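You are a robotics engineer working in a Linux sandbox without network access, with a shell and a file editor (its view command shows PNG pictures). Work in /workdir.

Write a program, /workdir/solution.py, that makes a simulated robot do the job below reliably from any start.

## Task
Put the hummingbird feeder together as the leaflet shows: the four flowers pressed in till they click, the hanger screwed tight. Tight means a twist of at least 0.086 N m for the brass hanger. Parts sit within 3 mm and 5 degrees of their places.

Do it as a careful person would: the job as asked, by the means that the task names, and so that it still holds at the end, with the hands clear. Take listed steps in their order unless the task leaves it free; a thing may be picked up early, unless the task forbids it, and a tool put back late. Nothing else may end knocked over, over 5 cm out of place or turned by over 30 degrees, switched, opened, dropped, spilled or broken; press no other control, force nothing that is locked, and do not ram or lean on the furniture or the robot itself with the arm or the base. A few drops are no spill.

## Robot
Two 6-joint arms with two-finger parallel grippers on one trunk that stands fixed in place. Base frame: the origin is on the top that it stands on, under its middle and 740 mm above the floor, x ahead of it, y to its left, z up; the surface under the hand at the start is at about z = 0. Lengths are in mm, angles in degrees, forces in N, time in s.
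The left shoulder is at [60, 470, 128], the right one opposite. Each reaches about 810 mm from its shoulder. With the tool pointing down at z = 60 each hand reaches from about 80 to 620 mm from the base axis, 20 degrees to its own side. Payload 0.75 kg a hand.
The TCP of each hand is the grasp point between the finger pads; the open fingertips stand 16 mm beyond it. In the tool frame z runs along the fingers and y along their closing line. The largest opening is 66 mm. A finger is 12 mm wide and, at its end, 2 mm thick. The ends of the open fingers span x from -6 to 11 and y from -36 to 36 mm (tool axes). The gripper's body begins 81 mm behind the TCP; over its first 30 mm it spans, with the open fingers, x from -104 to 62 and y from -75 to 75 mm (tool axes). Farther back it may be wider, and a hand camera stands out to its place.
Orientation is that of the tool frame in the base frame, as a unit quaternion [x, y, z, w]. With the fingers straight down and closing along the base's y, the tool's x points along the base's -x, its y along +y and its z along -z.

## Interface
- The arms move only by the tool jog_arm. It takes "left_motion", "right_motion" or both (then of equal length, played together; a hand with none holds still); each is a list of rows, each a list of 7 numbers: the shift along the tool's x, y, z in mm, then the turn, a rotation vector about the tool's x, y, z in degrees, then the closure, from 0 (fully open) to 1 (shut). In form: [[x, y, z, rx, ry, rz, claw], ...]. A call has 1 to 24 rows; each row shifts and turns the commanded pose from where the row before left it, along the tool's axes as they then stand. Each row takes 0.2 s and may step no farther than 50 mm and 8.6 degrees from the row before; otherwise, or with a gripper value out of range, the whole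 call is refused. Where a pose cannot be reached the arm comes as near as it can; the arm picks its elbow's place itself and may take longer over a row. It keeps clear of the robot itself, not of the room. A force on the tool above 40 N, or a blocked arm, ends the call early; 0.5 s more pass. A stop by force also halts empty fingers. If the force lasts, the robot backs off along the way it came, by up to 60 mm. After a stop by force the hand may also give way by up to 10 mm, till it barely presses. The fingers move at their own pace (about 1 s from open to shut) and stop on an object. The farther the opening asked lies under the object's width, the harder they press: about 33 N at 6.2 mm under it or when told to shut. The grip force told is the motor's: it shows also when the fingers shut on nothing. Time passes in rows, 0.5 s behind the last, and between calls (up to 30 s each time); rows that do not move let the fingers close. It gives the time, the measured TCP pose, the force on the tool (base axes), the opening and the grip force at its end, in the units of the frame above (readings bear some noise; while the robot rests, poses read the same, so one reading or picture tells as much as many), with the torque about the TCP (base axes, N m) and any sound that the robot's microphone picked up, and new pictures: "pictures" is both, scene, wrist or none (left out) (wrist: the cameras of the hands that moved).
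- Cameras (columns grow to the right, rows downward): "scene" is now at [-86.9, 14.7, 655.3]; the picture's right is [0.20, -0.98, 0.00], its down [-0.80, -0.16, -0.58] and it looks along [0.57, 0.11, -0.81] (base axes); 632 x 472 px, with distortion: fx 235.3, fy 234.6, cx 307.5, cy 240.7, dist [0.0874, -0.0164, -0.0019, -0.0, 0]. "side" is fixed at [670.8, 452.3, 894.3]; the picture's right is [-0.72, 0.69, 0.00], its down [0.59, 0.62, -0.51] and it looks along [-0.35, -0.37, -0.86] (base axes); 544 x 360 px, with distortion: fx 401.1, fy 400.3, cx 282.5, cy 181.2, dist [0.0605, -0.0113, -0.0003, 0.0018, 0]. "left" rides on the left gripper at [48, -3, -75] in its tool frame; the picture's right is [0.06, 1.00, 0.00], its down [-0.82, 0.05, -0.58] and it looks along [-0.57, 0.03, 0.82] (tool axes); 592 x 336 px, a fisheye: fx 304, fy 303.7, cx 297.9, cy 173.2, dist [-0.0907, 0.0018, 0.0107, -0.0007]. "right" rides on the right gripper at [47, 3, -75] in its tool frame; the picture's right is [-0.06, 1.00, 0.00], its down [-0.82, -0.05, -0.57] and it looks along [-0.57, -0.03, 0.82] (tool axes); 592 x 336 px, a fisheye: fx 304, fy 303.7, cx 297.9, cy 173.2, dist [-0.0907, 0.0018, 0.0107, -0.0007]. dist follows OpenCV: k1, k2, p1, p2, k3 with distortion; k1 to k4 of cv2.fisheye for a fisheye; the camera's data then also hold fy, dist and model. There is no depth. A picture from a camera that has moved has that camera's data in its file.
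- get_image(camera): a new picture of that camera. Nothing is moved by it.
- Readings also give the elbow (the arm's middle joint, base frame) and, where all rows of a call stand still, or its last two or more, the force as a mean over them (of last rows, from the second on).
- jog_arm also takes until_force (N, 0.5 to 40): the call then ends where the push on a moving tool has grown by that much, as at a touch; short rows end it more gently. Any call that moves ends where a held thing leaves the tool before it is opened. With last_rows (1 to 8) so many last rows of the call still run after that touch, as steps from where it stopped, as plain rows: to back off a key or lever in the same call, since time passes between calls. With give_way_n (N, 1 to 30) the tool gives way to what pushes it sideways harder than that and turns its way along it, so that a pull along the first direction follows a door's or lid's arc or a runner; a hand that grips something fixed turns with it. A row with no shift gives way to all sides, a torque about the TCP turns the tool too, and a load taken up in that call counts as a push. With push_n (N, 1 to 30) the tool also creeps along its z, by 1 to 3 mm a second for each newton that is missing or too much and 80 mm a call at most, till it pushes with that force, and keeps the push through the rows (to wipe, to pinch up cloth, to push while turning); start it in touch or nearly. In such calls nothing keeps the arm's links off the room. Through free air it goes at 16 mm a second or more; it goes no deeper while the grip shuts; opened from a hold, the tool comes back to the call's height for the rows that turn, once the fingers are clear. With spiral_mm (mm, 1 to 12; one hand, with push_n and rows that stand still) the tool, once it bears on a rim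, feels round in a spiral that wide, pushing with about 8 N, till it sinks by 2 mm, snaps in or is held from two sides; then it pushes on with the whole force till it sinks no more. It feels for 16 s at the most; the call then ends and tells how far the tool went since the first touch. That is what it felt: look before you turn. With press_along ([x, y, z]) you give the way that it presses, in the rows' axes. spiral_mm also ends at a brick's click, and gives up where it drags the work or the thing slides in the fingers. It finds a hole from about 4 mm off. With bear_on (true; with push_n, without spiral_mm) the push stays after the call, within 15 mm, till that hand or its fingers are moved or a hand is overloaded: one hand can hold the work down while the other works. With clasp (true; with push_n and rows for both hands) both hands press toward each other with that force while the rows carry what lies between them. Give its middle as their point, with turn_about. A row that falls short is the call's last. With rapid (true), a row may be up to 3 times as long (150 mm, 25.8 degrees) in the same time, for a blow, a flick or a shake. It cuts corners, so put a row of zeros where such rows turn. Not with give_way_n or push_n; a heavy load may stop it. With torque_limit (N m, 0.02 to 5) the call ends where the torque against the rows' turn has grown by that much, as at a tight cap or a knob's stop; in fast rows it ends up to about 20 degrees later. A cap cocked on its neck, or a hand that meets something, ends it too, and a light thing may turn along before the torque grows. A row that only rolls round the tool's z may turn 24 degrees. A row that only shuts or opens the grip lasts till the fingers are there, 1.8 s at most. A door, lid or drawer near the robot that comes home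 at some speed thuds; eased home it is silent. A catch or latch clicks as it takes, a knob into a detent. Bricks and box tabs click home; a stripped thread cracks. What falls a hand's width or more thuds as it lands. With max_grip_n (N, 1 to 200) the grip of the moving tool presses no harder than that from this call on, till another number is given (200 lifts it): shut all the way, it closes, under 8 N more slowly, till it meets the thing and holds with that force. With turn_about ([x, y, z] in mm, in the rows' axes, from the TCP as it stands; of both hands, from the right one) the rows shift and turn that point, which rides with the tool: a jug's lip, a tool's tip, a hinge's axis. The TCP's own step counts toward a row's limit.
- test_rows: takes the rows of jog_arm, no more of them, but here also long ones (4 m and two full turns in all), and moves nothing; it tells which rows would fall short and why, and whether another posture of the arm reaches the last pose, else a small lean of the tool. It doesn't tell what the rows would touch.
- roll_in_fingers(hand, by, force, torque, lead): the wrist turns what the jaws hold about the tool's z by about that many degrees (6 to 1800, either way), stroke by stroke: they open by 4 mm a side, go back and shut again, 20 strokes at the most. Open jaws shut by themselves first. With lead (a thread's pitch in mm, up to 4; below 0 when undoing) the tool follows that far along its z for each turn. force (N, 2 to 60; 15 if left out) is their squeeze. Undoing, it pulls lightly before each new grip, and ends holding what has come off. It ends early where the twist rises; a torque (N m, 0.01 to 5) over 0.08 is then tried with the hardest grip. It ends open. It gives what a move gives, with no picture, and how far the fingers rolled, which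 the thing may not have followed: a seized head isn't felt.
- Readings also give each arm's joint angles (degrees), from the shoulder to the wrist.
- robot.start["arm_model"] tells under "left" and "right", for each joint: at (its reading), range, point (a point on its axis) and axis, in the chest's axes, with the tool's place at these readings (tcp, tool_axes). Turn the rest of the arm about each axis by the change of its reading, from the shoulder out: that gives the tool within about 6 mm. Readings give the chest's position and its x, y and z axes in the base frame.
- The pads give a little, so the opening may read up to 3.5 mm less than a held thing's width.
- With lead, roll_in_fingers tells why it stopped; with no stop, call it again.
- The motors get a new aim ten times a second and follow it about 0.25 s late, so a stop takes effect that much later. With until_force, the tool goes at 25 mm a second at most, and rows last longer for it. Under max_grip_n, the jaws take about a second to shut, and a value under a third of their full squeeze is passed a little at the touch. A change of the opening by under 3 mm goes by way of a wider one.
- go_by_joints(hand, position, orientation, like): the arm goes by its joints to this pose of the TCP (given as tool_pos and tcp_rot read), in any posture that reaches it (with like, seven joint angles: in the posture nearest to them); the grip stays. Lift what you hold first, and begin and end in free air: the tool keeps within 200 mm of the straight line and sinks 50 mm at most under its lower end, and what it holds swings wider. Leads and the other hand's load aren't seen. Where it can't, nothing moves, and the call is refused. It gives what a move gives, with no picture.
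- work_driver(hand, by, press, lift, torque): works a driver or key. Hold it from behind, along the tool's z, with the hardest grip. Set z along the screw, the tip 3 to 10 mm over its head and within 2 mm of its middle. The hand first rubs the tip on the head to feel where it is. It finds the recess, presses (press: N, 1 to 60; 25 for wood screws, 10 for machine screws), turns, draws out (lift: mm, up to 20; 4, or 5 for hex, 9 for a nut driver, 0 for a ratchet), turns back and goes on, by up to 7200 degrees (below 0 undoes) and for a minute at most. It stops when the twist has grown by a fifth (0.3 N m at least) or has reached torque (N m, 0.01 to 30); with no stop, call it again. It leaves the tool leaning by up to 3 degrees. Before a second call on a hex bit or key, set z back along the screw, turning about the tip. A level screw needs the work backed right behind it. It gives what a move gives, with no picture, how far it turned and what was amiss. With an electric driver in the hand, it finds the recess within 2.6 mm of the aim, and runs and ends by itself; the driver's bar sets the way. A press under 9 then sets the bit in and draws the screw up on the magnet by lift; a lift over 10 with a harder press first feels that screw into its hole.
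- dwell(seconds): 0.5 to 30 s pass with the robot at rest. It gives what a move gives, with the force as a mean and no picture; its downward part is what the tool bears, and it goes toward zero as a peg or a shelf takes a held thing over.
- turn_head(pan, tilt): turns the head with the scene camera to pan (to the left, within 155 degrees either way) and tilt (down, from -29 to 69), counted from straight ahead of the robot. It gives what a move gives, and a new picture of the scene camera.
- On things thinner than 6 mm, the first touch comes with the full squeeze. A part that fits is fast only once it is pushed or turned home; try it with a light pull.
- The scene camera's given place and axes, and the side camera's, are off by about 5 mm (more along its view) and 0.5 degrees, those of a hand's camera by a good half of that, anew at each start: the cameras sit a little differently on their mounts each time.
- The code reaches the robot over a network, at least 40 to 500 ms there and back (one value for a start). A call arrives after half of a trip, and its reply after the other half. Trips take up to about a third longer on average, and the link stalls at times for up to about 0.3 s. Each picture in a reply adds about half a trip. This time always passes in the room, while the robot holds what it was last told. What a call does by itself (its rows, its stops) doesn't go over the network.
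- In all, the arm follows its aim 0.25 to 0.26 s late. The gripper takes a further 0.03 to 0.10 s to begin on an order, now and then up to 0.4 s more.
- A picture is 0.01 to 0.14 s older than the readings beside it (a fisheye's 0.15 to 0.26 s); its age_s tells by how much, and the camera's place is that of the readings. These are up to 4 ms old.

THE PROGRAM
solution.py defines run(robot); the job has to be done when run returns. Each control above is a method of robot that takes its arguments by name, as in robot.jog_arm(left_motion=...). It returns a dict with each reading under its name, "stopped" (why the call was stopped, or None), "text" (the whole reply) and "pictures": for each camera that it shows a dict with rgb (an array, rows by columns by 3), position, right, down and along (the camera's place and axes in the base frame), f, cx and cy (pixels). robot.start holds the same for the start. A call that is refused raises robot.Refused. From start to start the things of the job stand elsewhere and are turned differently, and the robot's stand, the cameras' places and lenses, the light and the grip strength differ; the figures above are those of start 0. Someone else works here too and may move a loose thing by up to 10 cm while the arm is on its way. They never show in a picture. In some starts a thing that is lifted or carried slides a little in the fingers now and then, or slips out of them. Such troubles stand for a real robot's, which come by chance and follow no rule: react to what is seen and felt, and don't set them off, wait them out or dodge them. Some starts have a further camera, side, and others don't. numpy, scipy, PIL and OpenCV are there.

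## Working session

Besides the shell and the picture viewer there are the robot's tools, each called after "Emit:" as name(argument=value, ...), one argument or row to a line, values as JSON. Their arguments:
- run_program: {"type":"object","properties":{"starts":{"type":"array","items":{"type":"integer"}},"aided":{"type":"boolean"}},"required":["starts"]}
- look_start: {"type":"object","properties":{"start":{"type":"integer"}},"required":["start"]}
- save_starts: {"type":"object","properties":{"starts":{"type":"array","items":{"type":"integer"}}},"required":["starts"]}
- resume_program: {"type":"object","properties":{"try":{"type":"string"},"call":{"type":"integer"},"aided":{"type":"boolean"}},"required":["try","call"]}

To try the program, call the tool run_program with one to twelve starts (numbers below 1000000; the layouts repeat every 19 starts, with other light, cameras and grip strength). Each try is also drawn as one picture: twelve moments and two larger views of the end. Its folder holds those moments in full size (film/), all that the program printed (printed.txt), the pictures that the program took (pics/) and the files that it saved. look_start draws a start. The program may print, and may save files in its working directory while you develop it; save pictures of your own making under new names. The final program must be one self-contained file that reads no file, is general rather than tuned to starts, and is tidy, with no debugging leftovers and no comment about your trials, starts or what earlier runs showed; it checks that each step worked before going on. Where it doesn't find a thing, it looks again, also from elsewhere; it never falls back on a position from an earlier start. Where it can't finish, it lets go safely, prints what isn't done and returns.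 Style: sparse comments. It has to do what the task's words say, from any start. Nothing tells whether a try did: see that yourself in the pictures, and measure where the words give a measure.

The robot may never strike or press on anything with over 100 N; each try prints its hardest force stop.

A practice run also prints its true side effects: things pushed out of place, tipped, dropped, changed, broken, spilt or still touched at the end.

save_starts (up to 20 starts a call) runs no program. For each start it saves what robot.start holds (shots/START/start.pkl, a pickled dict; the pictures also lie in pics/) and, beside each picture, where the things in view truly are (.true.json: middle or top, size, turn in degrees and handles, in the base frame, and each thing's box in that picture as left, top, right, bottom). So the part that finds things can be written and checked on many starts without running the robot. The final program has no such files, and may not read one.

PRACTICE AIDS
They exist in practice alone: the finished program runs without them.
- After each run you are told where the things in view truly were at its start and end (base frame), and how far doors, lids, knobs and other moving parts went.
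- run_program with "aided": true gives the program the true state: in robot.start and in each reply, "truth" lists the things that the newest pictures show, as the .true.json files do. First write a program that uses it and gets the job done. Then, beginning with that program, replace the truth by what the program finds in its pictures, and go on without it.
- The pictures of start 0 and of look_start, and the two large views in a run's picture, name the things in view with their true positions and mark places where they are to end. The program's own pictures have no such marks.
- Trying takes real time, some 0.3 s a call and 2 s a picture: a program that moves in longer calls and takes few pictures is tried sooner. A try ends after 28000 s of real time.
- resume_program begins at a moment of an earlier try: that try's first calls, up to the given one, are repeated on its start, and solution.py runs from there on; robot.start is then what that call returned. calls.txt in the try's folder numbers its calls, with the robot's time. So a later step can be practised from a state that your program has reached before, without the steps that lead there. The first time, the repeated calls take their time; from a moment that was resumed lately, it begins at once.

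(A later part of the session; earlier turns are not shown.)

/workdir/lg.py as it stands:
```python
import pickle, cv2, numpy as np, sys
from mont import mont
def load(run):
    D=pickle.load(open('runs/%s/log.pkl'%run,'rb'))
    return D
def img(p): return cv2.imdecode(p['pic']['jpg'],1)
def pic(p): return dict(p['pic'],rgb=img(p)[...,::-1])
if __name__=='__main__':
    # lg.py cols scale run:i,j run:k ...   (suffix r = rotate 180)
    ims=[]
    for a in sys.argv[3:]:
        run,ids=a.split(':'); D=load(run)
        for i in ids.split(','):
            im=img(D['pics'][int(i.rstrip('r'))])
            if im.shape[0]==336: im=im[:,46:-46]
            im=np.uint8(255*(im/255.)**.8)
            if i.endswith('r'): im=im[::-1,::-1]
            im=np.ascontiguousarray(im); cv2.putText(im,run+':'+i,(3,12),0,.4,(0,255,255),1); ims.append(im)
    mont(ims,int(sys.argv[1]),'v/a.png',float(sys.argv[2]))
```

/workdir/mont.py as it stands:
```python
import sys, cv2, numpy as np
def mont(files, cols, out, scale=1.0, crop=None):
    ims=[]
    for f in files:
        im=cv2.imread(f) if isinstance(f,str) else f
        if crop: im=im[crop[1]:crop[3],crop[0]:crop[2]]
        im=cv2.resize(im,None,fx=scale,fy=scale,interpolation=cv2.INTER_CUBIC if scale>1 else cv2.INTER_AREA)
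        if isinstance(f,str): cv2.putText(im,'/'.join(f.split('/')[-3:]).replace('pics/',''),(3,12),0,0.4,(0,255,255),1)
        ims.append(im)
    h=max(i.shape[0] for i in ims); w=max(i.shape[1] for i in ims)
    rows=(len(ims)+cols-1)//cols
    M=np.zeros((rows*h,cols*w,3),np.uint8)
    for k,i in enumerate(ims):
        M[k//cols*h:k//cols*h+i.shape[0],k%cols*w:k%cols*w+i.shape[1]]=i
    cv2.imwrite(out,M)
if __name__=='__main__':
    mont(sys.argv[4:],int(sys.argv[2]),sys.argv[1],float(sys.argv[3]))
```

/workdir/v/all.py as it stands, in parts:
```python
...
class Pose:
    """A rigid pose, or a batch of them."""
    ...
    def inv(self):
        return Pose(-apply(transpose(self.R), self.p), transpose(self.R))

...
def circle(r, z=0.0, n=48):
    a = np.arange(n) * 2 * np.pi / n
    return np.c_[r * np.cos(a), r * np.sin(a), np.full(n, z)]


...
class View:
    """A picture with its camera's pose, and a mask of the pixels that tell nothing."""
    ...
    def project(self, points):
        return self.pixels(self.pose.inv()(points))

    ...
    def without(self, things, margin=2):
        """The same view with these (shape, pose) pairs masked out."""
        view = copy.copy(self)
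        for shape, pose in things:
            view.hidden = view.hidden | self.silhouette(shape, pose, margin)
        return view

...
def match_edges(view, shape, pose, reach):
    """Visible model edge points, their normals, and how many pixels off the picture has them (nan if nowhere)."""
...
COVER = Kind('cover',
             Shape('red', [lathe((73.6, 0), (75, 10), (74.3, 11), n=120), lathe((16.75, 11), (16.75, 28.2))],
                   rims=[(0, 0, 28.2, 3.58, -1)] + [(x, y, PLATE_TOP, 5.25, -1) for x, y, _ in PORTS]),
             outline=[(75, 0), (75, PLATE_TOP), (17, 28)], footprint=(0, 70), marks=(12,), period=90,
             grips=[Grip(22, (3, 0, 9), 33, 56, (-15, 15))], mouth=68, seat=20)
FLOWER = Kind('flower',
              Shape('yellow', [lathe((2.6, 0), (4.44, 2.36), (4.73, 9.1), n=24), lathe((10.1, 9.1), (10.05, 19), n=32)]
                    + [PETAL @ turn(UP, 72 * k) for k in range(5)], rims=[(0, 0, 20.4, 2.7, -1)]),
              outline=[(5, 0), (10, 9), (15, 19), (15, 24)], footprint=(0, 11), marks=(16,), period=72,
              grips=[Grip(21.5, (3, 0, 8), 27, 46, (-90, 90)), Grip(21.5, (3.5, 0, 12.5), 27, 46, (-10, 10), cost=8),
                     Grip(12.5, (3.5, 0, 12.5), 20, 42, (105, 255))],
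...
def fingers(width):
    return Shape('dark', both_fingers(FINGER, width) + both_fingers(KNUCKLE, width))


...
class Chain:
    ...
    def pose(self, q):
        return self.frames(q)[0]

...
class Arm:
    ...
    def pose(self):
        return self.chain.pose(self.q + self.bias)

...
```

```bash
cd /workdir && cat exp/logger.py && cat show.py && cat dev.py && cat build.sh && ls runs
```

```text
import pickle, time, traceback
CLOCK_LIMIT = 1100


class Logged:
    def __init__(s, robot, out=None):
        s.robot, s.start, s.Refused, s.log, s.pics, s.arms, s.last = robot, robot.start, robot.Refused, [], [], [], robot.start
        s.out, s.depth, s.seen, s.keep = out or open('notes.txt', 'w'), 0, [], out is None

    def __getattr__(s, name):
        def call(**k):
            if s.last.get('clock', 0) > CLOCK_LIMIT: raise TimeoutError('clock')
            r = getattr(s.robot, name)(**k)
            if 'left_tool_pos' in r:
                s.last = {a: b for a, b in r.items() if a not in ('pictures', 'text')}
                s.log.append(dict(call=name, args=k, r=s.last, aim={a.side: a.aim.copy() for a in s.arms}, play={a.side: a.play.copy() for a in s.arms}, trim={a.side: a.trim.copy() for a in s.arms}))
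                extra = [l for l in r['text'].split('\n') if l and not l.startswith(('left_', 'right_', 'clock', 'chest', 'head pan', 'left joints allow', 'right joints allow', 'truth'))]
                if extra and name != 'turn_head': s.say('>>', ' | '.join(extra)[:400])
            else:
                s.log.append(dict(call=name, args=k))
            for h, p in (r.get('pictures') or {}).items():
                pic = {a: b for a, b in p.items() if a != 'rgb'}
                pic['jpg'] = cv2.imencode('.jpg', p['rgb'][..., ::-1], [cv2.IMWRITE_JPEG_QUALITY, 96, cv2.IMWRITE_JPEG_SAMPLING_FACTOR, 0x111111])[1]
                p['n'] = len(s.pics)
                s.pics.append(dict(h=h, pic=pic, truth=r.get('truth'), r=s.last, n=len(s.log), bias={a.side: a.bias.copy() for a in s.arms}, mount={a.side: a.mount.__dict__ for a in s.arms}, fits=[]))
            if r.get('truth'): s.seen = r['truth']
            return r
        return call

    def say(s, *a):
        with np.printoptions(precision=1, suppress=True, linewidth=200):
            print('[%d %.0fs p%d]' % (len(s.log), s.last.get('clock', 0), len(s.pics) - 1) + ' ' * s.depth, *[text(x) for x in a], file=s.out, flush=True)

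    def save(s, name='log.pkl'):
        pickle.dump(dict(log=s.log, pics=s.pics, start={a: b for a, b in s.start.items() if a != 'pictures'}), open(name, 'wb'))


def text(x):
    if isinstance(x, (float, np.floating)): return '%.2f' % x
    if isinstance(x, Arm): return x.side
    if isinstance(x, Kind): return x.name
    if isinstance(x, Thing): return x.kind.name.split()[-1] + text(x.pose)
    if isinstance(x, Pose): return '<%d poses>' % len(x) if x.p.ndim > 1 else '<%.1f %.1f %.1f y%.0f t%.1f>' % (*x.p, x.yaw, x.tilt)
    if isinstance(x, Fit): return 'fit%s %.2f/%d' % (text(x.pose), x.share, x.count)
    if isinstance(x, Grip): return 'grip%.0f' % x.height
    if isinstance(x, View): return 'p%s' % x.n
    if isinstance(x, (list, tuple)): return '(' + ' '.join(text(y) for y in x) + ')'
    if isinstance(x, np.ndarray) and x.size > 8: return '..'
    return str(x)


LOG = [None]


def trace(owner, name, before=True, after=None):
    orig = owner[name] if isinstance(owner, dict) else getattr(owner, name)
    skip = 0 if isinstance(owner, dict) else 1 - (owner is Arm)
    def wrapper(*a, **k):
        L = LOG[0]
        if before: L.say(name, *a[skip:])
        L.depth += 1
        try:
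            r = orig(*a, **k)
        except Setback as e:
            if not hasattr(e, 'told'): e.told = L.say('SETBACK', str(e))
            raise
        finally:
            L.depth -= 1
        if after: L.say(name, '->', *after(r, *a))
        return r
    if isinstance(owner, dict): owner[name] = wrapper
    else: setattr(owner, name, wrapper)


def note_fit(view, kind, found):
    if view.n is not None: LOG[0].pics[view.n]['fits'].append((kind.name.split()[-1], found.pose.__dict__, view.pose.__dict__, found.share, found.count))
    return view, kind, found


def true(thing):
    near = [t for t in LOG[0].seen if thing.kind.name.split()[-1] == t['name'].split()[-1]]
    if not near: return ''
    t = min(near, key=lambda t: norm(np.array(t['centre']) - thing.pose(thing.kind.shape.middle)))
    return 'true', np.array(t['centre']), t['yaw'], t['tilt'], t['foot_top_z'], 'err', thing.pose(thing.kind.shape.middle) - t['centre']


_view_init = View.__init__
def view_init(s, picture):
    _view_init(s, picture); s.n = picture.get('n')
View.__init__ = view_init
for _n in 'advance grasp close_on lift set_down let_go recover put_aside lower_and_let_go mount enter line_up accept resume_screwing screw stroke'.split():
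    if hasattr(Job, _n): trace(Job, _n)
trace(Job, 'check_hold', False, lambda r, s, arm, view: (*note_fit(view, arm.held.kind, r), 'in hand', arm.in_hand, 'w', arm.width))
trace(Job, 'measure', False, lambda r, s, arm, thing, anchor: (thing, anchor, 'rel', anchor.pose.inv() * thing.pose, true(thing), true(anchor)))
trace(Planner, 'plan', False, lambda r, s, thing, *a: (r[0], thing.kind.holds[r[1]], *r[2:]))
trace(Planner, 'basin_spot', False, lambda r, *a: r)
for _n in 'survey inspect forget calibrate'.split(): trace(Finder, _n)
trace(Finder, 'register', False, lambda r, s, thing, sights: (thing, true(thing), *([a.bias for a in s.room.arms] if thing.kind in (BASIN, COVER) else [])))
trace(Room, 'find_board', False, lambda r, s, view: ('board', s.board))
trace(Room, 'travel', False, lambda r, s, arm, goal: (arm, goal, 'err', goal.error_to(arm.pose) * [1, 1, 1, 57.3, 57.3, 57.3], arm.q))
trace(Arm, 'line', False, lambda r, s, goal, *a: (s, goal, 'err', goal.error_to(s.pose) * [1, 1, 1, 57.3, 57.3, 57.3], 'F', np.array(LOG[0].last[s.side + '_wrist_force'])))
trace(Arm, 'nudge', False, lambda r, s, point, shift: (s, shift, s.pose(s.in_hand.p) - point - shift))
trace(Arm, 'dip', False, lambda r, s, point, depth: (s, depth, s.pose(s.in_hand.p) - point, 'F', np.array(LOG[0].last[s.side + '_wrist_force'])))
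trace(Arm, 'press', False, lambda r, s, force: (s, force, s.pose, 'F', np.array(LOG[0].last[s.side + '_wrist_force']), s.heard))
trace(Arm, 'open', False, lambda r, s, width: (s, width, s.width))
trace(Arm, 'find_fingers', False, lambda r, s: (s, s.mount.p - s.told_mount.p))
trace(globals(), 'locate', False, lambda r, view, thing, radius: note_fit(view, thing.kind, r))
trace(globals(), 'recognise', False, lambda r, view, kinds, point, supports: (point, note_fit(view, *r) if r else None))
_send = Arm.send
def send(s, aims, wait=2):
    _send(s, aims, wait)
    if s.grip is HANGER.grips[0] and not s.held and s.opening == 0 and len(aims): LOG[0].say('tw', s.q[5], s.twist, s.pose.p, 'F', np.array(LOG[0].last[s.side + '_wrist_force']), s.width)
Arm.send = send


def run(robot, out=None):
    robot = LOG[0] = Logged(robot, out)
    job = Job(robot)
    robot.arms = job.arms
    try:
        job.run()
    except Exception:
        robot.say(traceback.format_exc())
        print(traceback.format_exc()[-600:])
    if out is None: robot.save()
    return job
# dev: show.py <dir> <pic numbers or a-b> : logged pictures with their fits
from dev import *
d=sys.argv[1]; L=pickle.load(open(d+'/log.pkl','rb')); ims=[]; zoom='z' in sys.argv
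for a in sys.argv[2:]:
    if a=='z': continue
    for n in (range(int(a.split('-')[0]),int(a.split('-')[1])+1) if '-' in a else [int(a)]):
        e=L['pics'][n]; v=View(pic(e)); im=np.uint8(255*(v.rgb[...,::-1]/255)**.8); im=cv2.resize(im,None,fx=2,fy=2,interpolation=cv2.INTER_CUBIC)
        for name,P,V,share,count in e['fits']:
            v.pose=Pose(**V); P=Pose(**P); S=KINDS[name].shape
            if zoom: z=draw(v,S,P,330); cv2.putText(z,'%d %s %.2f/%d'%(n,name,share,count),(3,14),0,.5,(255,255,255),1); ims.append(z); continue
            X,D,off=match_edges(v,S,P,2)
            for p,o in zip(v.project(P(X)),off): cv2.circle(im,tuple(np.int32((p*2+.5)*16)),18,(0,255,0) if abs(o)<1 else (255,0,255),-1,cv2.LINE_AA,4)
        if not zoom:
            im=cv2.resize(im,(660,int(660*im.shape[0]/im.shape[1])),interpolation=cv2.INTER_AREA); cv2.putText(im,'%d %s'%(n,e['h']),(3,16),0,.6,(255,255,255),2); ims.append(im)
H=max(i.shape[0] for i in ims); ims=[np.pad(i,((0,H-i.shape[0]),(0,0),(0,0))) for i in ims]; c=min(len(ims),6 if zoom else 3 if len(ims)>4 else 2); ims+=[ims[0]*0]*(-len(ims)%c)
cv2.imwrite('v/s.png',np.vstack([np.hstack(ims[i:i+c]) for i in range(0,len(ims),c)]))
import glob,pickle,json,sys,time
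exec(compile(''.join(open(f).read() for f in sorted(glob.glob('/workdir/src/[a-z]_*.py'))),'/workdir/v/all.py','exec'))
open('/workdir/v/all.py','w').write(''.join(open(f).read() for f in sorted(glob.glob('/workdir/src/[a-z]_*.py'))))
np.set_printoptions(precision=2,suppress=True,linewidth=200)
from lg import load,img,pic
from mont import mont
KINDS={k.name.split()[-1]:k for k in (BASIN,)+STEPS}
def ev(a,b): return a.error_to(b)*[1,1,1,57.3,57.3,57.3]
def draw(v,shape,pose,size=300,box=None):
    X,D,off=(np.concatenate(x) for x in zip(*[match_edges(v,q,pose,2) for q in (shape,shape.inset) if q]))
    uv=v.project(pose(shape.points)); lo=np.maximum(uv.min(0)-8,0); hi=np.minimum(uv.max(0)+8,v.rgb.shape[1::-1]); c=(lo+hi)/2; w=max(20,(hi-lo).max())
    if box: c,w=np.array(box[:2]),box[2]
    s=size/w; M=np.array([[s,0,size/2-s*c[0]],[0,s,size/2-s*c[1]]])
    im=cv2.warpAffine(np.uint8(255*(np.clip(v.rgb[...,::-1],0,255)/255)**.8),M,(size,size),flags=cv2.INTER_CUBIC)
    for p,o in zip(v.project(pose(X)),off):
        cv2.circle(im,tuple(np.int32((M@np.r_[p,1])*16)),14,(0,255,0) if abs(o)<1 else (255,0,255),-1,cv2.LINE_AA,4)
    return im
#!/bin/bash
# usage: build.sh [extra files]
cat src/[a-z]_*.py "$@" > solution.py; python3 -m py_compile solution.py && wc -l solution.py
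002_start2
003_start2
003_start5
005_start12
005_start16
006_start16
006_start22
006_start26
006_start7
007_start1
007_start13
007_start2
007_start5
008_start1
008_start13
008_start5
009_start1
010_start1
011_start1
011_start2
011_start3
012_start19
012_start21
012_start22
012_start23
012_start24
012_start26
012_start29
012_start31
012_start32
012_start34
012_start35
012_start37
013_start39
013_start42
013_start44
013_start45
```

```bash
cd /workdir && cat mock.py && cat t16.py
```

```text
# dev: crude kinematic stand-in for the robot, to shake out the job's logic
from dev import *
import os
COL={BASIN:(190,50,50),COVER:(170,35,35),FLOWER:(215,180,50),CUP:(30,100,50),HANGER:(160,130,55)}
class Mock:
    class Refused(Exception): pass
    def __init__(s,n,slip=0,shove=0):
        s.rng=np.random.default_rng(n); st=pickle.load(open('shots/%d/start.pkl'%(n%19),'rb')); s.st=st; s.slip,s.shove=slip,shove
        T=json.load(open(glob.glob('shots/%d/pics/*scene.true.json'%(n%19))[0]))['things']; s.things=[]; s.leaf=Pose([690,200,0],turn(UP,-90)); s.clock=0; s.calls=s.npics=0
        for t in T:
            nm=t['name'].split()[-1]; c=np.array(t['centre'])*LEVEL
            if nm=='board': s.board=upright(c,t['yaw'])
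            elif nm=='leaflet': s.leaf=upright(c,t['yaw'])
            elif nm in KINDS:
                k=KINDS[nm]; tilt=min(k.tilts,key=lambda x:abs(x-t['tilt'])); s.things.append(Thing(k,k.resting(c+(16 if t['foot_top_z'][0]>10 else 0)*UP,tilt,t['yaw']-(79 if 0<tilt<90 else 90))))
        s.basin=[t for t in s.things if t.kind is BASIN][0]; s.on=[s.basin]; s.turned=0
        s.A={}
        for h in ('left','right'):
            a=Arm.__new__(Arm); a.side=h; a.heard=''; a.chain=Chain(st['arm_model'][h],np.array(st['chest position'])); a.take(st)
            a.mount=a.chain.pose(a.q).inv()*View(st['pictures'][h]).pose; a.bias=s.rng.normal(size=6)*BIAS_SPREAD*.8; a.aim=a.q+a.chain.sag(a.q)*1.1; a.cmd=a.chain.pose(a.aim); a.play=np.zeros(6); a.held=None; a.opening=66; a.twist=0; a.force=0
            a.cam=a.mount.moved(np.r_[s.rng.normal(size=3)*1.5,s.rng.normal(size=3)*.003]); s.A[h]=a
        s.room=Room(list(s.A.values())); s.room.board=s.board; s.room.loose=s.things
        L=s.leaf.inv()(lattice(XS,YS,0)); s.room.tall=np.float32(norm(excess(abs(L[:,:2]),np.array([210,96])))).reshape(len(XS),len(YS))+8
        s.start=dict(s.reply(),arm_model=st['arm_model'],pictures={h:s.picture(h) for h in s.A}); s.start['chest position']=st['chest position']; s.bad=set()
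    def reply(s,stopped=None,text='',heard=None):
        r=dict(stopped=stopped,text=text,clock=s.clock,heard=heard); s.calls+=1
        for h,a in s.A.items():
            P=a.chain.pose(a.q); r.update({h+'_tool_pos':P.p.round(1),h+'_tcp_rot':Rotation.from_matrix(P.R).as_quat().round(3),h+'_joint angles':np.insert(a.q,2,0).round(1),h+'_grip_width':a.width,h+'_torque':np.array([0,0,a.twist+s.rng.normal()*.03]),h+'_wrist_force':np.array([0,0,a.force])})
        return r
    def picture(s,h):
        s.npics+=1; p=dict(s.st['pictures'][h]); v=View(p)
        if h=='scene':
            R=turn(EY,55)@np.array([[0,0,1],[-1,0,0],[0,-1,0.]]); told=Pose([-87,0,655],R); v.pose=told.moved(np.array([3,-4,3,.005,-.004,.003]))
        else: a=s.A[h]; told=a.chain.pose(a.q)*a.mount; v.pose=a.pose*a.cam
        H,W=v.hidden.shape; im=np.zeros((H*2,W*2,3),np.uint8); im[:]=(140,155,175); items=[]
        def px(X): return np.int32(np.clip(v.project(X)*2+.5,-4000,4000)*8)
        def poly(X,c):
            if (v.pose.inv()(X)[:,2]>5).all(): cv2.fillConvexPoly(im,cv2.convexHull(px(X)),c,8,3)
        if h=='scene':
            for i in range(14):
                for j in range(9): poly(s.leaf([[-210+30*(i+u),-96+10*(j+w),30*(j+w)] for u in (0,1) for w in (0,1)]),[(230,230,220),(170,40,40),(215,180,50)][(i+2*j)%3])
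        poly(s.board(BOARD.points),(190,140,95))
        def key(t): return (t not in s.on[:2] and not (t.kind in (BASIN,COVER) and t.pose.p[2]<5), t.kind is not BASIN, t.pose.p[2]>40, -norm(t.pose.p-v.pose.p))
        def shape(S,P,c):
            for hull in S.hulls: poly(P(hull),c)
            for line,r in S.tubes:
                X=P(line); side=unit(np.cross(np.gradient(X,axis=0),X-v.pose.p))*r
                for k in range(0,len(X)-1,3): k2=min(k+3,len(X)-1); poly(np.array([X[k]+side[k],X[k]-side[k],X[k2]+side[k2],X[k2]-side[k2]]),c)
            if (P.inv()(v.pose.p))[2]>25:
                for x,y,z,r,o in S.rims: poly(P(circle(r,z)+[x,y,0]),c if o>0 else tuple(int(u*.55) for u in c))
        for t in sorted(s.things,key=key):
            S=t.kind.shape; shape(S,t.pose,COL[t.kind])
            if S.drum: poly(t.pose(lathe((73,0),(73,30))),(215,220,230))
            if t is s.on[-1 if len(s.on)<2 else 1]: poly(s.basin.pose(BASIN.shape.inset.points),COL[HANGER])
        for a in s.A.values(): shape(fingers(a.width),a.pose,(25,25,28))
        im=cv2.GaussianBlur(cv2.resize(im,(W,H),interpolation=cv2.INTER_AREA),(0,0),.6)+s.rng.normal(size=(H,W,1))
        p.update(rgb=np.uint8(np.clip(im,0,255)),position=told.p,right=told.R[:,0].round(4),down=told.R[:,1].round(4),along=told.R[:,2].round(4)); s.lastpic=p['rgb']; return p
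    def get_image(s,camera): s.clock+=.4; return dict(pictures={camera:s.picture(camera)})
    def turn_head(s,pan,tilt): s.clock+=1; return dict(s.reply(),pictures={'scene':s.picture('scene')})
    def go_by_joints(s,hand,position,orientation,like):
        a=s.A[hand]; a.cmd=Pose(position,Rotation.from_quat(orientation).as_matrix()); s.step(a,a.chain.joints(a.cmd)); s.clock+=2; return s.reply()
    def put(s,t,P):
        D=P*t.pose.inv()
        for u in (s.on[1:] if t is s.basin else []): u.pose=D*u.pose
        t.pose=P
    def mouth(s,t):
        k=t.kind
        if k is BASIN or (k is FLOWER and len(s.on)<2): return None,0
        pts=s.on[1].pose(PORTS) if k is FLOWER else s.basin.pose.p[None]; d=norm((pts-t.pose.p)*LEVEL); return pts[np.argmin(d)]*LEVEL,d.min()
    def step(s,a,aim):
        a.play=np.clip(a.play+aim-a.aim,-BAND*1.1,BAND*1.1); moved=abs(aim-a.aim)>1e-3; a.aim=aim
        a.q=aim-a.play-a.chain.sag(aim)*1.1; a.force=0; t=a.held; heard=None; a.wob=getattr(a,'wob',np.zeros(6))
        if moved.any(): a.wob=np.where(moved,s.rng.normal(size=6)*.04,a.wob); a.wob[4]=s.rng.normal()*.15
        a.q=a.q+a.wob
        if t:
            old=t.pose; s.put(t,a.pose*a.in_hand); m,d=s.mouth(t); k=t.kind; shift=np.zeros(3); inside=t in s.on[1:] or (m is not None and norm((old.p-m)*LEVEL)<3 and old.p[2]<k.mouth-.3)
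            low=t.pose(k.shape.points)[:,2].min(); floor=t.pose.p[2]-low
            if m is not None and (d<14 or inside):
                if inside or d<(2.4 if k is FLOWER else 1.0):
                    floor=k.seat if k is not HANGER else max(70,74-s.turned/400)
                    if t.pose.p[2]<k.mouth-.3: shift=(m-t.pose.p)*LEVEL
                else: floor=k.mouth
            shift[2]=max(-9*(t in s.on[1:] and k in (HANGER,FLOWER)),floor-t.pose.p[2]); a.force=.7*shift[2]
            if shift.any(): a.q=a.chain.joints(a.pose.shifted(shift),a.q[5])-a.bias; s.put(t,a.pose*a.in_hand)
            if k is FLOWER and inside and a.force>6 and t not in s.on: s.on.append(t); heard='snap'
            if k is HANGER and inside:
                s.turned=max(0,s.turned-wrap(t.pose.yaw-old.yaw)); a.twist=.08+np.clip((s.turned-1600)*.0085,0,.25)
                if s.turned>100 and t not in s.on: s.on.append(t)
        o=hand_balls(a.width); s.room.loose=[u for u in s.things if u is not t and not (t is s.basin and u in s.on) and not (norm(u.pose(u.kind.grips[0].height*UP)-a.pose.p)<45 and a.opening>0 and u.kind in (HANGER,BASIN,COVER,CUP))]
        if t and not (m is not None and d<14): o=np.vstack([o,balls(a.in_hand(lathe(*t.kind.outline,n=16)),-1)])
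        g=np.r_[s.room.gaps(a.pose,o),s.room.gap_to_partner(a,a.pose,o)]; names=['table','leaflet','board','pole']+['base']*4+[u.kind.name for u in s.room.loose]+['partner']
        if g.min()<-2 and (names[np.argmin(g)],s.calls//5) not in s.bad: s.bad.add((names[np.argmin(g)],s.calls//5)); print('   TOUCH',s.calls,a.side,names[np.argmin(g)],g.min().round(1),a.pose.p,t and t.kind.name)
        return heard
    def drop(s,a,tumble=False):
        t,a.held=a.held,None; k=t.kind; m,d=s.mouth(t); P=t.pose
        if m is not None and d<2 and P.p[2]<k.mouth-1:
            t.pose=upright(m+(P.p[2] if k is HANGER else k.seat+(2 if k is FLOWER and t not in s.on else 0))*UP,P.yaw)
            if k in (COVER,CUP) and t not in s.on: s.on.append(t)
            return
        c=P(k.shape.middle)*LEVEL; tilt=0 if P.tilt<10 or len(k.tilts)==1 else 180 if P.tilt>125 and 180 in k.tilts else k.tilts[1]
        if tumble and len(k.tilts)>1: tilt=s.rng.choice(k.tilts); c=c+s.rng.normal(size=3)*LEVEL*20
        else: print('   put',k.name,'tilt %.0f low %.1f'%(P.tilt,P(k.shape.points)[:,2].min()),c)
        z=16 if s.room.from_board(c[None])[0]<0 else 32 if len(s.on)>1 and k is not BASIN and norm(c-s.basin.pose.p)<75 else 0
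        s.put(t,k.resting(c+z*UP,tilt,(s.rng.random()*360 if tumble else heading(P.axis)) if tilt%180 else P.yaw-90))
    def jog_arm(s,left_motion=None,right_motion=None):
        a=s.A['left' if left_motion else 'right']; rows=np.array(left_motion or right_motion); heard=None; json.dumps(left_motion or right_motion)
        assert 1<=len(rows)<=24 and (norm(rows[:,:3])<=50).all() and ((norm(rows[:,3:6])<=8.6)|((abs(rows[:,:5]).max(1)==0)&(abs(rows[:,5])<=24))).all() and 0<=rows[0,6]<=1,rows
        s.clock+=.8+.2*len(rows)
        for r in rows:
            o=66*(1-r[6])
            if o==0 and a.opening>0:
                a.width=0
                for t in s.things:
                    for g in t.kind.grips:
                        e=a.pose.inv()(t.pose(g.height*UP))-g.pinch; ax=(a.pose.inv()*t.pose).axis; lean=np.degrees(np.arctan2(-ax[0],-ax[2]))
                        if not a.held and abs(e[0])<4.5 and abs(e[1])<8 and abs(e[2])<4 and min(abs(wrap(lean-l)) for gg,l in t.kind.holds if gg is g)<8:
                            a.held=t; a.width=g.width; a.in_hand=(a.pose.inv()*t.pose).shifted(-e*EY)
                            if not (t.kind is HANGER and s.turned): print('   grasp',a.side,t.kind.name,e,'lean %.0f world %.0f'%(lean,angle(a.pose.axis,-UP)),'q',a.q.round())
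            elif o>0:
                if a.held: s.drop(a)
                a.width=o
            a.opening=o; a.cmd=a.cmd*Pose(r[:3],exp(np.radians(r[3:6]))); aim=a.chain.joints(a.cmd,a.aim[5])
            if not ((aim>a.chain.low-[0,0,2.9,0,0,0])&(aim<a.chain.high)).all(): a.cmd=a.chain.pose(a.aim); print('   LIMIT',aim); return s.reply(text='out of reach')
            heard=s.step(a,aim) or heard
            if a.held and a.held not in s.on[1:] and a.force==0 and r[:6].any() and s.rng.random()<s.slip:
                if s.rng.random()<.4: print('   SLIP OUT',a.held.kind.name); s.drop(a,True); a.width=0; return s.reply(stopped='the held thing left the tool')
                print('   SLIDE'); P=Pose([3,0,8]); a.in_hand=P*Pose(s.rng.normal(size=3)*[1.5,0,1.5],turn(EY,s.rng.normal()*6))*P.inv()*a.in_hand
            if s.shove and not a.held:
                for t in s.things:
                    if t not in s.on[1:] and 70<norm(t.pose.p-a.pose.p)<150 and s.rng.random()<.01:
                        for _ in range(30):
                            d=turn(UP,s.rng.random()*360)@EX*70; s.room.loose=[u for u in s.things if u is not t and not (t is s.basin and u in s.on)]
                            if s.room.gaps(Pose(t.pose.p*LEVEL+d),balls(-200*UP,t.kind.radius))[1:].min()>10 and t.pose.p[2]<10: print('   SHOVE',t.kind.name); s.put(t,t.pose.shifted(d)); s.shove-=1; break
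        return s.reply(heard=heard)
if __name__=='__main__':
    import dev; exec(open('exp/logger.py').read(),dev.__dict__)
    slip,shove=float(sys.argv[1]),int(sys.argv[2])
    for n in map(int,sys.argv[3:]):
        t0=time.time(); print('== start',n); m=Mock(n,slip,shove); os.makedirs('v/m%d'%n,exist_ok=True); J=dev.run(m,open('v/m%d/notes.txt'%n,'w')); dev.LOG[0].save('v/m%d/log.pkl'%n)
        print('== end',n,'on',len(m.on),'turned %.0f'%m.turned,'clock %.0f calls %d pics %d real %.0f'%(m.clock,m.calls,m.npics,time.time()-t0),'bias err',max(abs(a.bias-m.A[a.side].bias).max() for a in J.arms).round(2),flush=True)
# refit logged flower fits in partner views
from dev import *
ims=[]
for run in ('013_start42','013_start44','013_start45'):
    D=load(run)
    for n,e in enumerate(D['pics']):
        F={f[0]:f for f in e['fits']}
        if 'flower' in F and 'cover' in F:
            v=View(pic(e)); v.pose=Pose(**F['cover'][2]); tool=v.pose*Pose(**e['mount'][e['h']]).inv(); v=v.without([(fingers(e['r'][e['h']+'_grip_width']),tool)])
            T={k:[t for t in e['truth'] if k in t['name']] for k in ('flower','cover')}; C=Pose(**F['cover'][1]); P=Pose(**F['flower'][1])
            tc=np.array(T['cover'][0]['centre']); tf=min(T['flower'],key=lambda t:norm(t['centre']-P.p)); tf=np.array(tf['centre'])
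            c=fit([v.without([(FLOWER.shape,P)])],COVER.shape,C,slack=6,tilt=1.5,spin=10); sh=c.pose(COVER.shape.middle)-tc
            f=fit([v],FLOWER.shape,P.shifted(tf+sh-P(FLOWER.shape.middle)),slack=6,tilt=8,spin=10); e_=f.pose(FLOWER.shape.middle)-tf-sh; s=unit(f.pose.p-v.pose.p)
            print(run[-2:],n,e['h'],'cover %.2f/%d'%(c.share,c.count),'flower %.2f/%d'%(f.share,f.count),'rel err',e_,'along %.1f across'%(e_@s),e_-s*(e_@s),'tilt %.1f'%f.pose.tilt); ims.append(draw(v,FLOWER.shape,f.pose,220))
mont(ims,8,'v/a.png',1)
D=load('013_start39'); v=View(pic(D['pics'][2])).without_robot(); room=Room([]); room.chart(v); print(room.leads(v,BASIN))
```

```bash
cd /workdir && ls -la runs/013_start4*/ | head -60; export OMP_NUM_THREADS=1; python3 t16.py 2>&1 | tail -80
```

```text
runs/013_start42/:
total 5228
drwxr-xr-x  4 agent agent    4096 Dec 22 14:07 .
drwxr-xr-x 39 agent agent    4096 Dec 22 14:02 ..
-rw-r--r--  1 agent agent    2406 Jan  1  1970 calls.txt
drwxr-xr-x  2 agent agent    4096 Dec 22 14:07 film
-rw-r--r--  1 agent agent 1527116 Jan  1  1970 film.png
-rw-r--r--  1 agent agent 3685625 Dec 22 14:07 log.pkl
-rw-r--r--  1 agent agent   22131 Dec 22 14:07 notes.txt
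drwxr-xr-x  2 agent agent    4096 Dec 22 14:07 pics
-rw-r--r--  1 agent agent     490 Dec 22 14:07 printed.txt
-rw-r--r--  1 agent agent   85612 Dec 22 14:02 solution.py

runs/013_start44/:
total 6388
drwxr-xr-x  4 agent agent    4096 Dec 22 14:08 .
drwxr-xr-x 39 agent agent    4096 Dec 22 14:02 ..
-rw-r--r--  1 agent agent    2811 Jan  1  1970 calls.txt
drwxr-xr-x  2 agent agent    4096 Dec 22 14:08 film
-rw-r--r--  1 agent agent 1560876 Jan  1  1970 film.png
-rw-r--r--  1 agent agent 4830548 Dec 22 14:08 log.pkl
-rw-r--r--  1 agent agent   26947 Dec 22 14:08 notes.txt
drwxr-xr-x  2 agent agent    4096 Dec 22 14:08 pics
-rw-r--r--  1 agent agent     490 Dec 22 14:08 printed.txt
-rw-r--r--  1 agent agent   85612 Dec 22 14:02 solution.py

runs/013_start45/:
total 9780
drwxr-xr-x  4 agent agent    4096 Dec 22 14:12 .
drwxr-xr-x 39 agent agent    4096 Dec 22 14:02 ..
-rw-r--r--  1 agent agent    5071 Jan  1  1970 calls.txt
drwxr-xr-x  2 agent agent    4096 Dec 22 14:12 film
-rw-r--r--  1 agent agent 1535857 Jan  1  1970 film.png
-rw-r--r--  1 agent agent 8302302 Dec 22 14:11 log.pkl
-rw-r--r--  1 agent agent   46722 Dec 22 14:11 notes.txt
drwxr-xr-x  2 agent agent   12288 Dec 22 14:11 pics
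-rw-r--r--  1 agent agent     490 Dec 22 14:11 printed.txt
-rw-r--r--  1 agent agent   85612 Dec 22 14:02 solution.py
42 41 right cover 0.86/216 flower 0.94/74 rel err [ 0.77 -0.09  0.98] along -0.9 across [0.81 0.29 0.18] tilt 1.7
42 42 left cover 0.77/129 flower 0.72/31 rel err [ 0.48 -3.51 -1.12] along 3.4 across [ 1.44 -0.34 -0.58] tilt 3.5
42 43 right cover 0.91/223 flower 0.91/73 rel err [ 0.39 -0.53  0.91] along -1.0 across [ 0.46 -0.11 -0.02] tilt 1.7
42 44 left cover 0.76/123 flower 0.45/17 rel err [ 1.   -1.51 -0.03] along 1.2 across [ 1.31 -0.43  0.23] tilt 1.5
42 45 right cover 0.91/226 flower 0.86/68 rel err [ 0.41 -1.39  1.85] along -2.2 across [ 0.55 -0.52 -0.18] tilt 1.5
42 46 left cover 0.77/121 flower 0.38/16 rel err [ 1.71 -1.42 -0.72] along 1.0 across [ 1.99 -0.45 -0.44] tilt 2.1
42 47 right cover 0.91/221 flower 0.99/91 rel err [ 1.23 -1.31  2.78] along -3.0 across [ 1.36 -0.38 -0.06] tilt 1.9
42 48 left cover 0.81/128 flower 0.61/25 rel err [ 1.29 -3.19 -0.9 ] along 2.9 across [ 2.04 -0.55 -0.13] tilt 2.2
44 47 right cover 0.93/210 flower 0.90/69 rel err [ 0.8  -0.58  1.72] along -1.7 across [0.96 0.16 0.17] tilt 1.9
44 48 left cover 0.87/200 flower 0.51/23 rel err [-0.59 -5.48 -1.51] along 5.7 across [ 0.83 -0.21 -0.04] tilt 3.0
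44 49 right cover 0.95/198 flower 0.74/59 rel err [ 0.22 -0.15  1.48] along -1.4 across [0.3  0.45 0.24] tilt 6.4
44 50 left cover 0.89/186 flower 0.62/26 rel err [ 0.4  -1.66 -0.8 ] along 1.7 across [ 0.8  -0.12 -0.26] tilt 3.3
44 51 right cover 0.94/191 flower 0.88/68 rel err [ 0.88 -0.32  1.97] along -1.9 across [1.05 0.34 0.23] tilt 5.2
44 52 left cover 0.85/182 flower 0.78/32 rel err [-0.   -3.29 -1.43] along 3.5 across [ 0.87 -0.12 -0.34] tilt 4.1
44 53 right cover 0.94/199 flower 0.85/64 rel err [ 0.87 -0.57  2.32] along -2.3 across [1.02 0.37 0.24] tilt 1.8
44 54 left cover 0.87/178 flower 0.67/28 rel err [-0.63 -4.92 -1.63] along 5.2 across [ 0.6  -0.17  0.05] tilt 0.2
44 55 right cover 0.95/195 flower 0.74/58 rel err [ 0.44 -0.1   1.43] along -1.3 across [0.53 0.45 0.25] tilt 1.4
44 56 left cover 0.83/177 flower 0.67/28 rel err [-0.74 -4.37 -1.  ] along 4.5 across [ 0.33 -0.23  0.42] tilt 2.9
44 57 right cover 0.92/183 flower 0.85/64 rel err [ 0.7  -0.96  1.97] along -2.1 across [ 0.83 -0.08  0.02] tilt 2.0
44 58 left cover 0.85/174 flower 0.76/34 rel err [-0.21 -2.23 -0.86] along 2.4 across [ 0.37 -0.08 -0.05] tilt 1.6
44 59 right cover 0.91/209 flower 0.95/81 rel err [0.11 0.18 3.23] along -3.0 across [0.29 1.1  0.37] tilt 1.1
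44 60 left cover 0.87/180 flower 0.68/30 rel err [-0.27  0.21 -0.4 ] along 0.0 across [-0.26  0.22 -0.4 ] tilt 2.6
45 58 right cover 0.95/129 flower 0.93/76 rel err [-0.69  0.21  0.44] along -0.4 across [-0.64  0.39  0.13] tilt 0.3
45 59 left cover 0.96/137 flower 0.81/35 rel err [-2.09 -2.96 -0.94] along 3.6 across [-0.82  0.2   0.32] tilt 2.1
45 60 right cover 0.95/126 flower 0.90/75 rel err [-0.24  0.18  1.47] along -1.2 across [-0.1   0.76  0.41] tilt 1.7
45 61 left cover 0.85/124 flower 0.63/33 rel err [-2.08 -3.18 -0.95] along 3.8 across [-0.81  0.05  0.56] tilt 1.1
45 62 right cover 0.92/121 flower 0.93/75 rel err [-1.4   0.09  0.56] along -0.6 across [-1.32  0.39  0.04] tilt 1.3
45 63 left cover 0.92/132 flower 0.57/29 rel err [-1.72 -2.11 -0.87] along 2.7 across [-0.82  0.2   0.25] tilt 3.0
45 64 right cover 0.97/127 flower 0.90/74 rel err [-0.72  0.32  0.02] along 0.0 across [-0.73  0.3   0.07] tilt 0.6
45 65 left cover 0.94/126 flower 0.68/30 rel err [0.7  1.68 0.28] along -1.8 across [ 0.11  0.15 -0.42] tilt 2.6
45 66 right cover 0.93/127 flower 0.87/72 rel err [-1.53  0.62  0.14] along 0.0 across [-1.53  0.62  0.14] tilt 0.4
45 67 left cover 0.90/121 flower 0.73/38 rel err [-1.85 -3.27 -1.46] along 4.0 across [-0.49  0.15  0.1 ] tilt 1.1
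45 68 right cover 0.89/128 flower 0.94/79 rel err [ 4.01 -1.42 -3.23] along 2.6 across [ 3.71 -2.64 -0.91] tilt 2.2
45 69 left cover 0.90/129 flower 0.67/35 rel err [-0.39  0.54 -0.31] along -0.2 across [-0.46  0.37 -0.39] tilt 4.2
45 70 right cover 0.78/102 flower 0.90/74 rel err [-1.12 -1.31 -3.06] along 1.9 across [-1.35 -2.21 -1.37] tilt 0.8
45 71 left cover 0.92/133 flower 0.66/33 rel err [-1.33 -1.42 -1.03] along 2.1 across [-0.64  0.34 -0.2 ] tilt 2.6
45 72 right cover 0.94/129 flower 0.89/75 rel err [-1.33  1.96  0.07] along 0.8 across [-1.4   1.59  0.72] tilt 1.3
45 73 left cover 0.97/138 flower 0.62/32 rel err [-0.39  0.85 -0.34] along -0.5 across [-0.55  0.46 -0.52] tilt 2.7
45 74 right cover 0.93/122 flower 0.85/70 rel err [-0.39  0.63  0.95] along -0.6 across [-0.33  0.9   0.46] tilt 1.7
45 75 left cover 0.94/133 flower 0.69/36 rel err [-1.39 -0.95 -0.5 ] along 1.5 across [-0.9   0.31  0.08] tilt 1.6
45 76 right cover 0.89/132 flower 0.35/33 rel err [ 3.75  0.7  -5.72] along 5.7 across [ 3.21 -1.98 -0.71] tilt 20.9
45 77 left cover 0.92/131 flower 0.47/23 rel err [ 0.3   0.27 -0.38] along -0.2 across [ 0.24  0.13 -0.45] tilt 3.7
45 78 right cover 0.81/110 flower 0.89/74 rel err [ 1.29 -0.75 -2.36] along 1.8 across [ 1.09 -1.63 -0.76] tilt 2.0
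45 79 left cover 0.92/133 flower 0.60/31 rel err [-0.51 -1.85 -0.53] along 2.0 across [ 0.15 -0.18  0.26] tilt 3.6
45 80 right cover 0.97/132 flower 0.88/73 rel err [-1.2   0.2   0.44] along -0.4 across [-1.16  0.4   0.08] tilt 1.0
45 81 left cover 0.89/124 flower 0.86/37 rel err [-0.42  0.14  0.37] along -0.1 across [-0.46  0.03  0.32] tilt 2.8
45 82 right cover 0.93/123 flower 0.94/77 rel err [ 0.83 -0.44  1.29] along -1.3 across [0.96 0.14 0.19] tilt 2.7
45 83 left cover 0.90/131 flower 0.56/29 rel err [0.76 0.62 0.77] along -1.1 across [ 0.41 -0.31  0.34] tilt 0.2
45 84 right cover 0.96/127 flower 0.91/75 rel err [-0.46  0.23  0.46] along -0.3 across [-0.42  0.39  0.16] tilt 0.2
45 85 left cover 0.94/135 flower 0.88/37 rel err [-0.82 -1.1  -0.64] along 1.5 across [-0.35  0.17 -0.09] tilt 0.4
45 86 right cover 0.96/129 flower 0.91/75 rel err [-1.03  0.39  0.31] along -0.2 across [-1.01  0.49  0.14] tilt 0.8
45 87 left cover 0.91/127 flower 0.81/34 rel err [-0.54 -0.97 -0.62] along 1.3 across [-0.13  0.11 -0.14] tilt 2.1
45 88 right cover 0.88/134 flower 0.24/20 rel err [ 3.05  3.27 -8.78] along 9.5 across [ 2.08 -1.36 -0.52] tilt 14.5
45 89 left cover 0.90/127 flower 0.58/30 rel err [-0.64 -1.04 -0.45] along 1.3 across [-0.21  0.04  0.08] tilt 2.2
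45 90 right cover 0.80/107 flower 0.94/79 rel err [-1.96 -2.43 -3.69] along 1.8 across [-2.16 -3.3  -2.17] tilt 1.4
45 91 left cover 0.93/131 flower 0.77/33 rel err [-2.46 -3.17 -1.39] along 4.1 across [-1.07  0.33  0.2 ] tilt 2.5
45 92 right cover 0.94/130 flower 0.93/78 rel err [-1.3   0.96  0.86] along -0.4 across [-1.25  1.17  0.51] tilt 1.1
45 93 left cover 0.92/127 flower 0.74/31 rel err [-1.49 -1.4  -0.25] along 1.8 across [-0.88  0.15  0.44] tilt 4.3
45 94 right cover 0.94/127 flower 0.89/73 rel err [-1.34  0.38  0.35] along -0.3 across [-1.31  0.52  0.11] tilt 0.4
45 95 left cover 0.94/130 flower 0.83/34 rel err [-2.04 -4.17 -1.68] along 4.9 across [-0.41  0.07  0.2 ] tilt 1.0
45 96 right cover 0.70/135 flower 0.16/15 rel err [0.19 1.25 0.44] along 0.4 across [0.13 1.04 0.74] tilt 6.7
45 97 left cover 0.89/129 flower 0.64/32 rel err [-1.71 -0.83 -0.01] along 1.3 across [-1.3   0.26  0.5 ] tilt 1.2
45 98 right cover 0.74/133 flower 0.15/14 rel err [-0.66  1.25  1.12] along -0.3 across [-0.62  1.42  0.89] tilt 6.0
45 99 left cover 0.92/126 flower 0.83/35 rel err [-1.39 -0.37 -0.1 ] along 0.8 across [-1.12  0.33  0.21] tilt 2.1
45 100 right cover 0.89/129 flower 0.94/76 rel err [-0.53  1.16  0.17] along 0.3 across [-0.57  1.02  0.44] tilt 1.2
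45 101 left cover 0.90/128 flower 0.84/36 rel err [-1.07 -1.11 -1.17] along 1.8 across [-0.48  0.41 -0.52] tilt 1.9
45 102 right cover 0.92/122 flower 0.89/76 rel err [-0.66  0.52  0.96] along -0.7 across [-0.58  0.84  0.39] tilt 0.5
45 103 left cover 0.90/129 flower 0.72/31 rel err [-1.53 -1.53 -0.44] along 2.0 across [-0.88  0.18  0.34] tilt 2.8
45 104 right cover 0.96/132 flower 0.94/79 rel err [-2.05  0.84  1.06] along -0.7 across [-1.96  1.2   0.44] tilt 1.7
45 105 left cover 0.89/124 flower 0.88/37 rel err [-1.13 -0.12  0.46] along 0.3 across [-1.03  0.14  0.57] tilt 3.3
45 106 right cover 0.79/106 flower 0.90/74 rel err [-1.96 -0.95 -2.46] along 1.4 across [-2.12 -1.66 -1.25] tilt 1.5
45 107 left cover 0.92/133 flower 0.63/32 rel err [-1.47 -1.29 -0.93] along 2.0 across [-0.82  0.38 -0.14] tilt 1.7
45 108 right cover 0.98/142 flower 0.93/78 rel err [-0.4  -3.17  2.18] along -3.3 across [-0.11 -1.84 -0.82] tilt 0.1
45 109 left cover 0.93/138 flower 0.59/29 rel err [-2.24 -3.94 -1.11] along 4.5 across [-0.78 -0.11  0.81] tilt 1.4
[array([345.,  78.,  12.]), array([276., 456.,  12.])]
```

```bash
cd /workdir && cat > t17.py <<'E'
from dev import *
D=load('013_start45'); ims=[]
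for n in (58,59,68,69,76,77,96,97):
    e=D['pics'][n]; F={f[0]:f for f in e['fits']}
    v=View(pic(e)); v.pose=Pose(**F['cover'][2]); P=Pose(**F['flower'][1]); c=v.project(P(np.array([[0,0,12.]])))[0]
    w=150 if e['h']=='right' else 80
    s=480/w; M=np.array([[s,0,240-s*c[0]],[0,s,240-s*c[1]]])
    im=cv2.warpAffine(np.uint8(255*(np.clip(v.rgb[...,::-1],0,255)/255)**.8),M,(480,480),flags=cv2.INTER_CUBIC)
    X,Dn,off=match_edges(v,FLOWER.shape,P,2)
    for p,o in zip(v.project(P(X)),off): cv2.circle(im,tuple(np.int32((M@np.r_[p,1])*16)),20,(0,255,0) if abs(o)<1 else (255,0,255),-1,cv2.LINE_AA,4)
    cv2.putText(im,str(n),(3,16),0,.6,(255,255,255),2); ims.append(im)
cv2.imwrite('v/a.png',np.vstack([np.hstack(ims[0::2]),np.hstack(ims[1::2])]))
E
python3 t17.py
```

```text
(no output)
```

View /workdir/v/a.png

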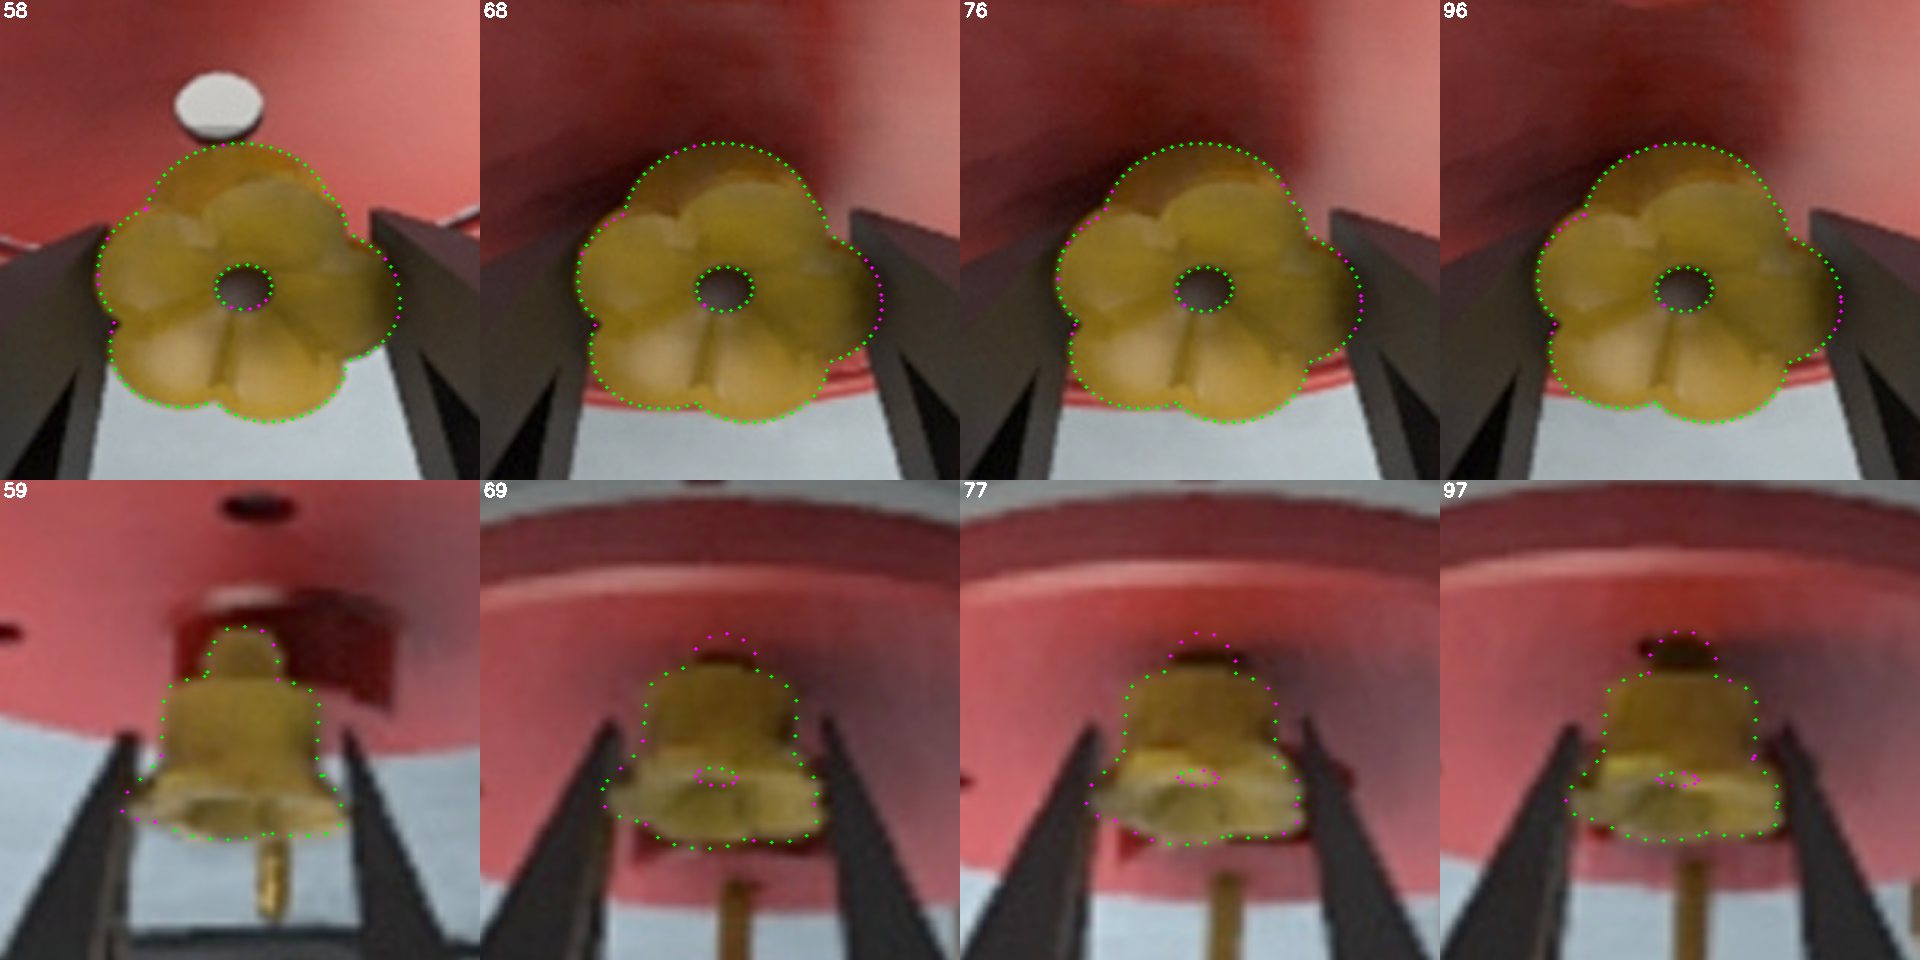

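```bash
cd /workdir && cat > t17.py <<'E'
from dev import *
D=load('013_start45'); ims=[]
for n in (66,68,70,69):
    e=D['pics'][n]; F={f[0]:f for f in e['fits']}
    v=View(pic(e)); v.pose=Pose(**F['cover'][2]); P=Pose(**F['cover'][1]); tool=v.pose*Pose(**e['mount'][e['h']]).inv(); v=v.without([(fingers(e['r'][e['h']+'_grip_width']),tool),(FLOWER.shape,Pose(**F['flower'][1]))])
    s=1.65
    im=cv2.resize(np.uint8(255*(np.clip(v.rgb[...,::-1],0,255)/255)**.8),None,fx=s,fy=s,interpolation=cv2.INTER_CUBIC)
    X,Dn,off=match_edges(v,COVER.shape,P,2)
    for p,o in zip(v.project(P(X)),off): cv2.circle(im,tuple(np.int32((p*s+.33)*16)),20,(0,255,0) if abs(o)<1 else (255,0,255),-1,cv2.LINE_AA,4)
    cv2.putText(im,str(n),(3,16),0,.6,(255,255,255),2); ims.append(im); print(n,P.p,P.yaw,P.tilt,[t['centre'] for t in e['truth'] if 'cover' in t['name']],v.pose.p)
cv2.imwrite('v/a.png',np.vstack([np.hstack(ims[:2]),np.hstack(ims[2:])]))
E
python3 t17.py
```

```text
66 [226.44   7.36  20.06] 75.61627914426201 1.4174654781174303 [[224.0, 10.0, 34.0]] [225.     0.65 135.1 ]
68 [222.46   8.67  24.13] 72.95595982183538 6.778106396901663 [[224.0, 10.0, 34.0]] [225.61   0.9  126.04]
70 [224.52   7.93  23.87] 74.66393716962376 2.788766483480505 [[224.0, 10.0, 34.0]] [225.6    1.28 130.84]
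69 [226.05   7.11  19.49] 75.05915857576568 0.0422258417646024 [[224.0, 10.0, 34.0]] [320.43 262.73 131.43]
```

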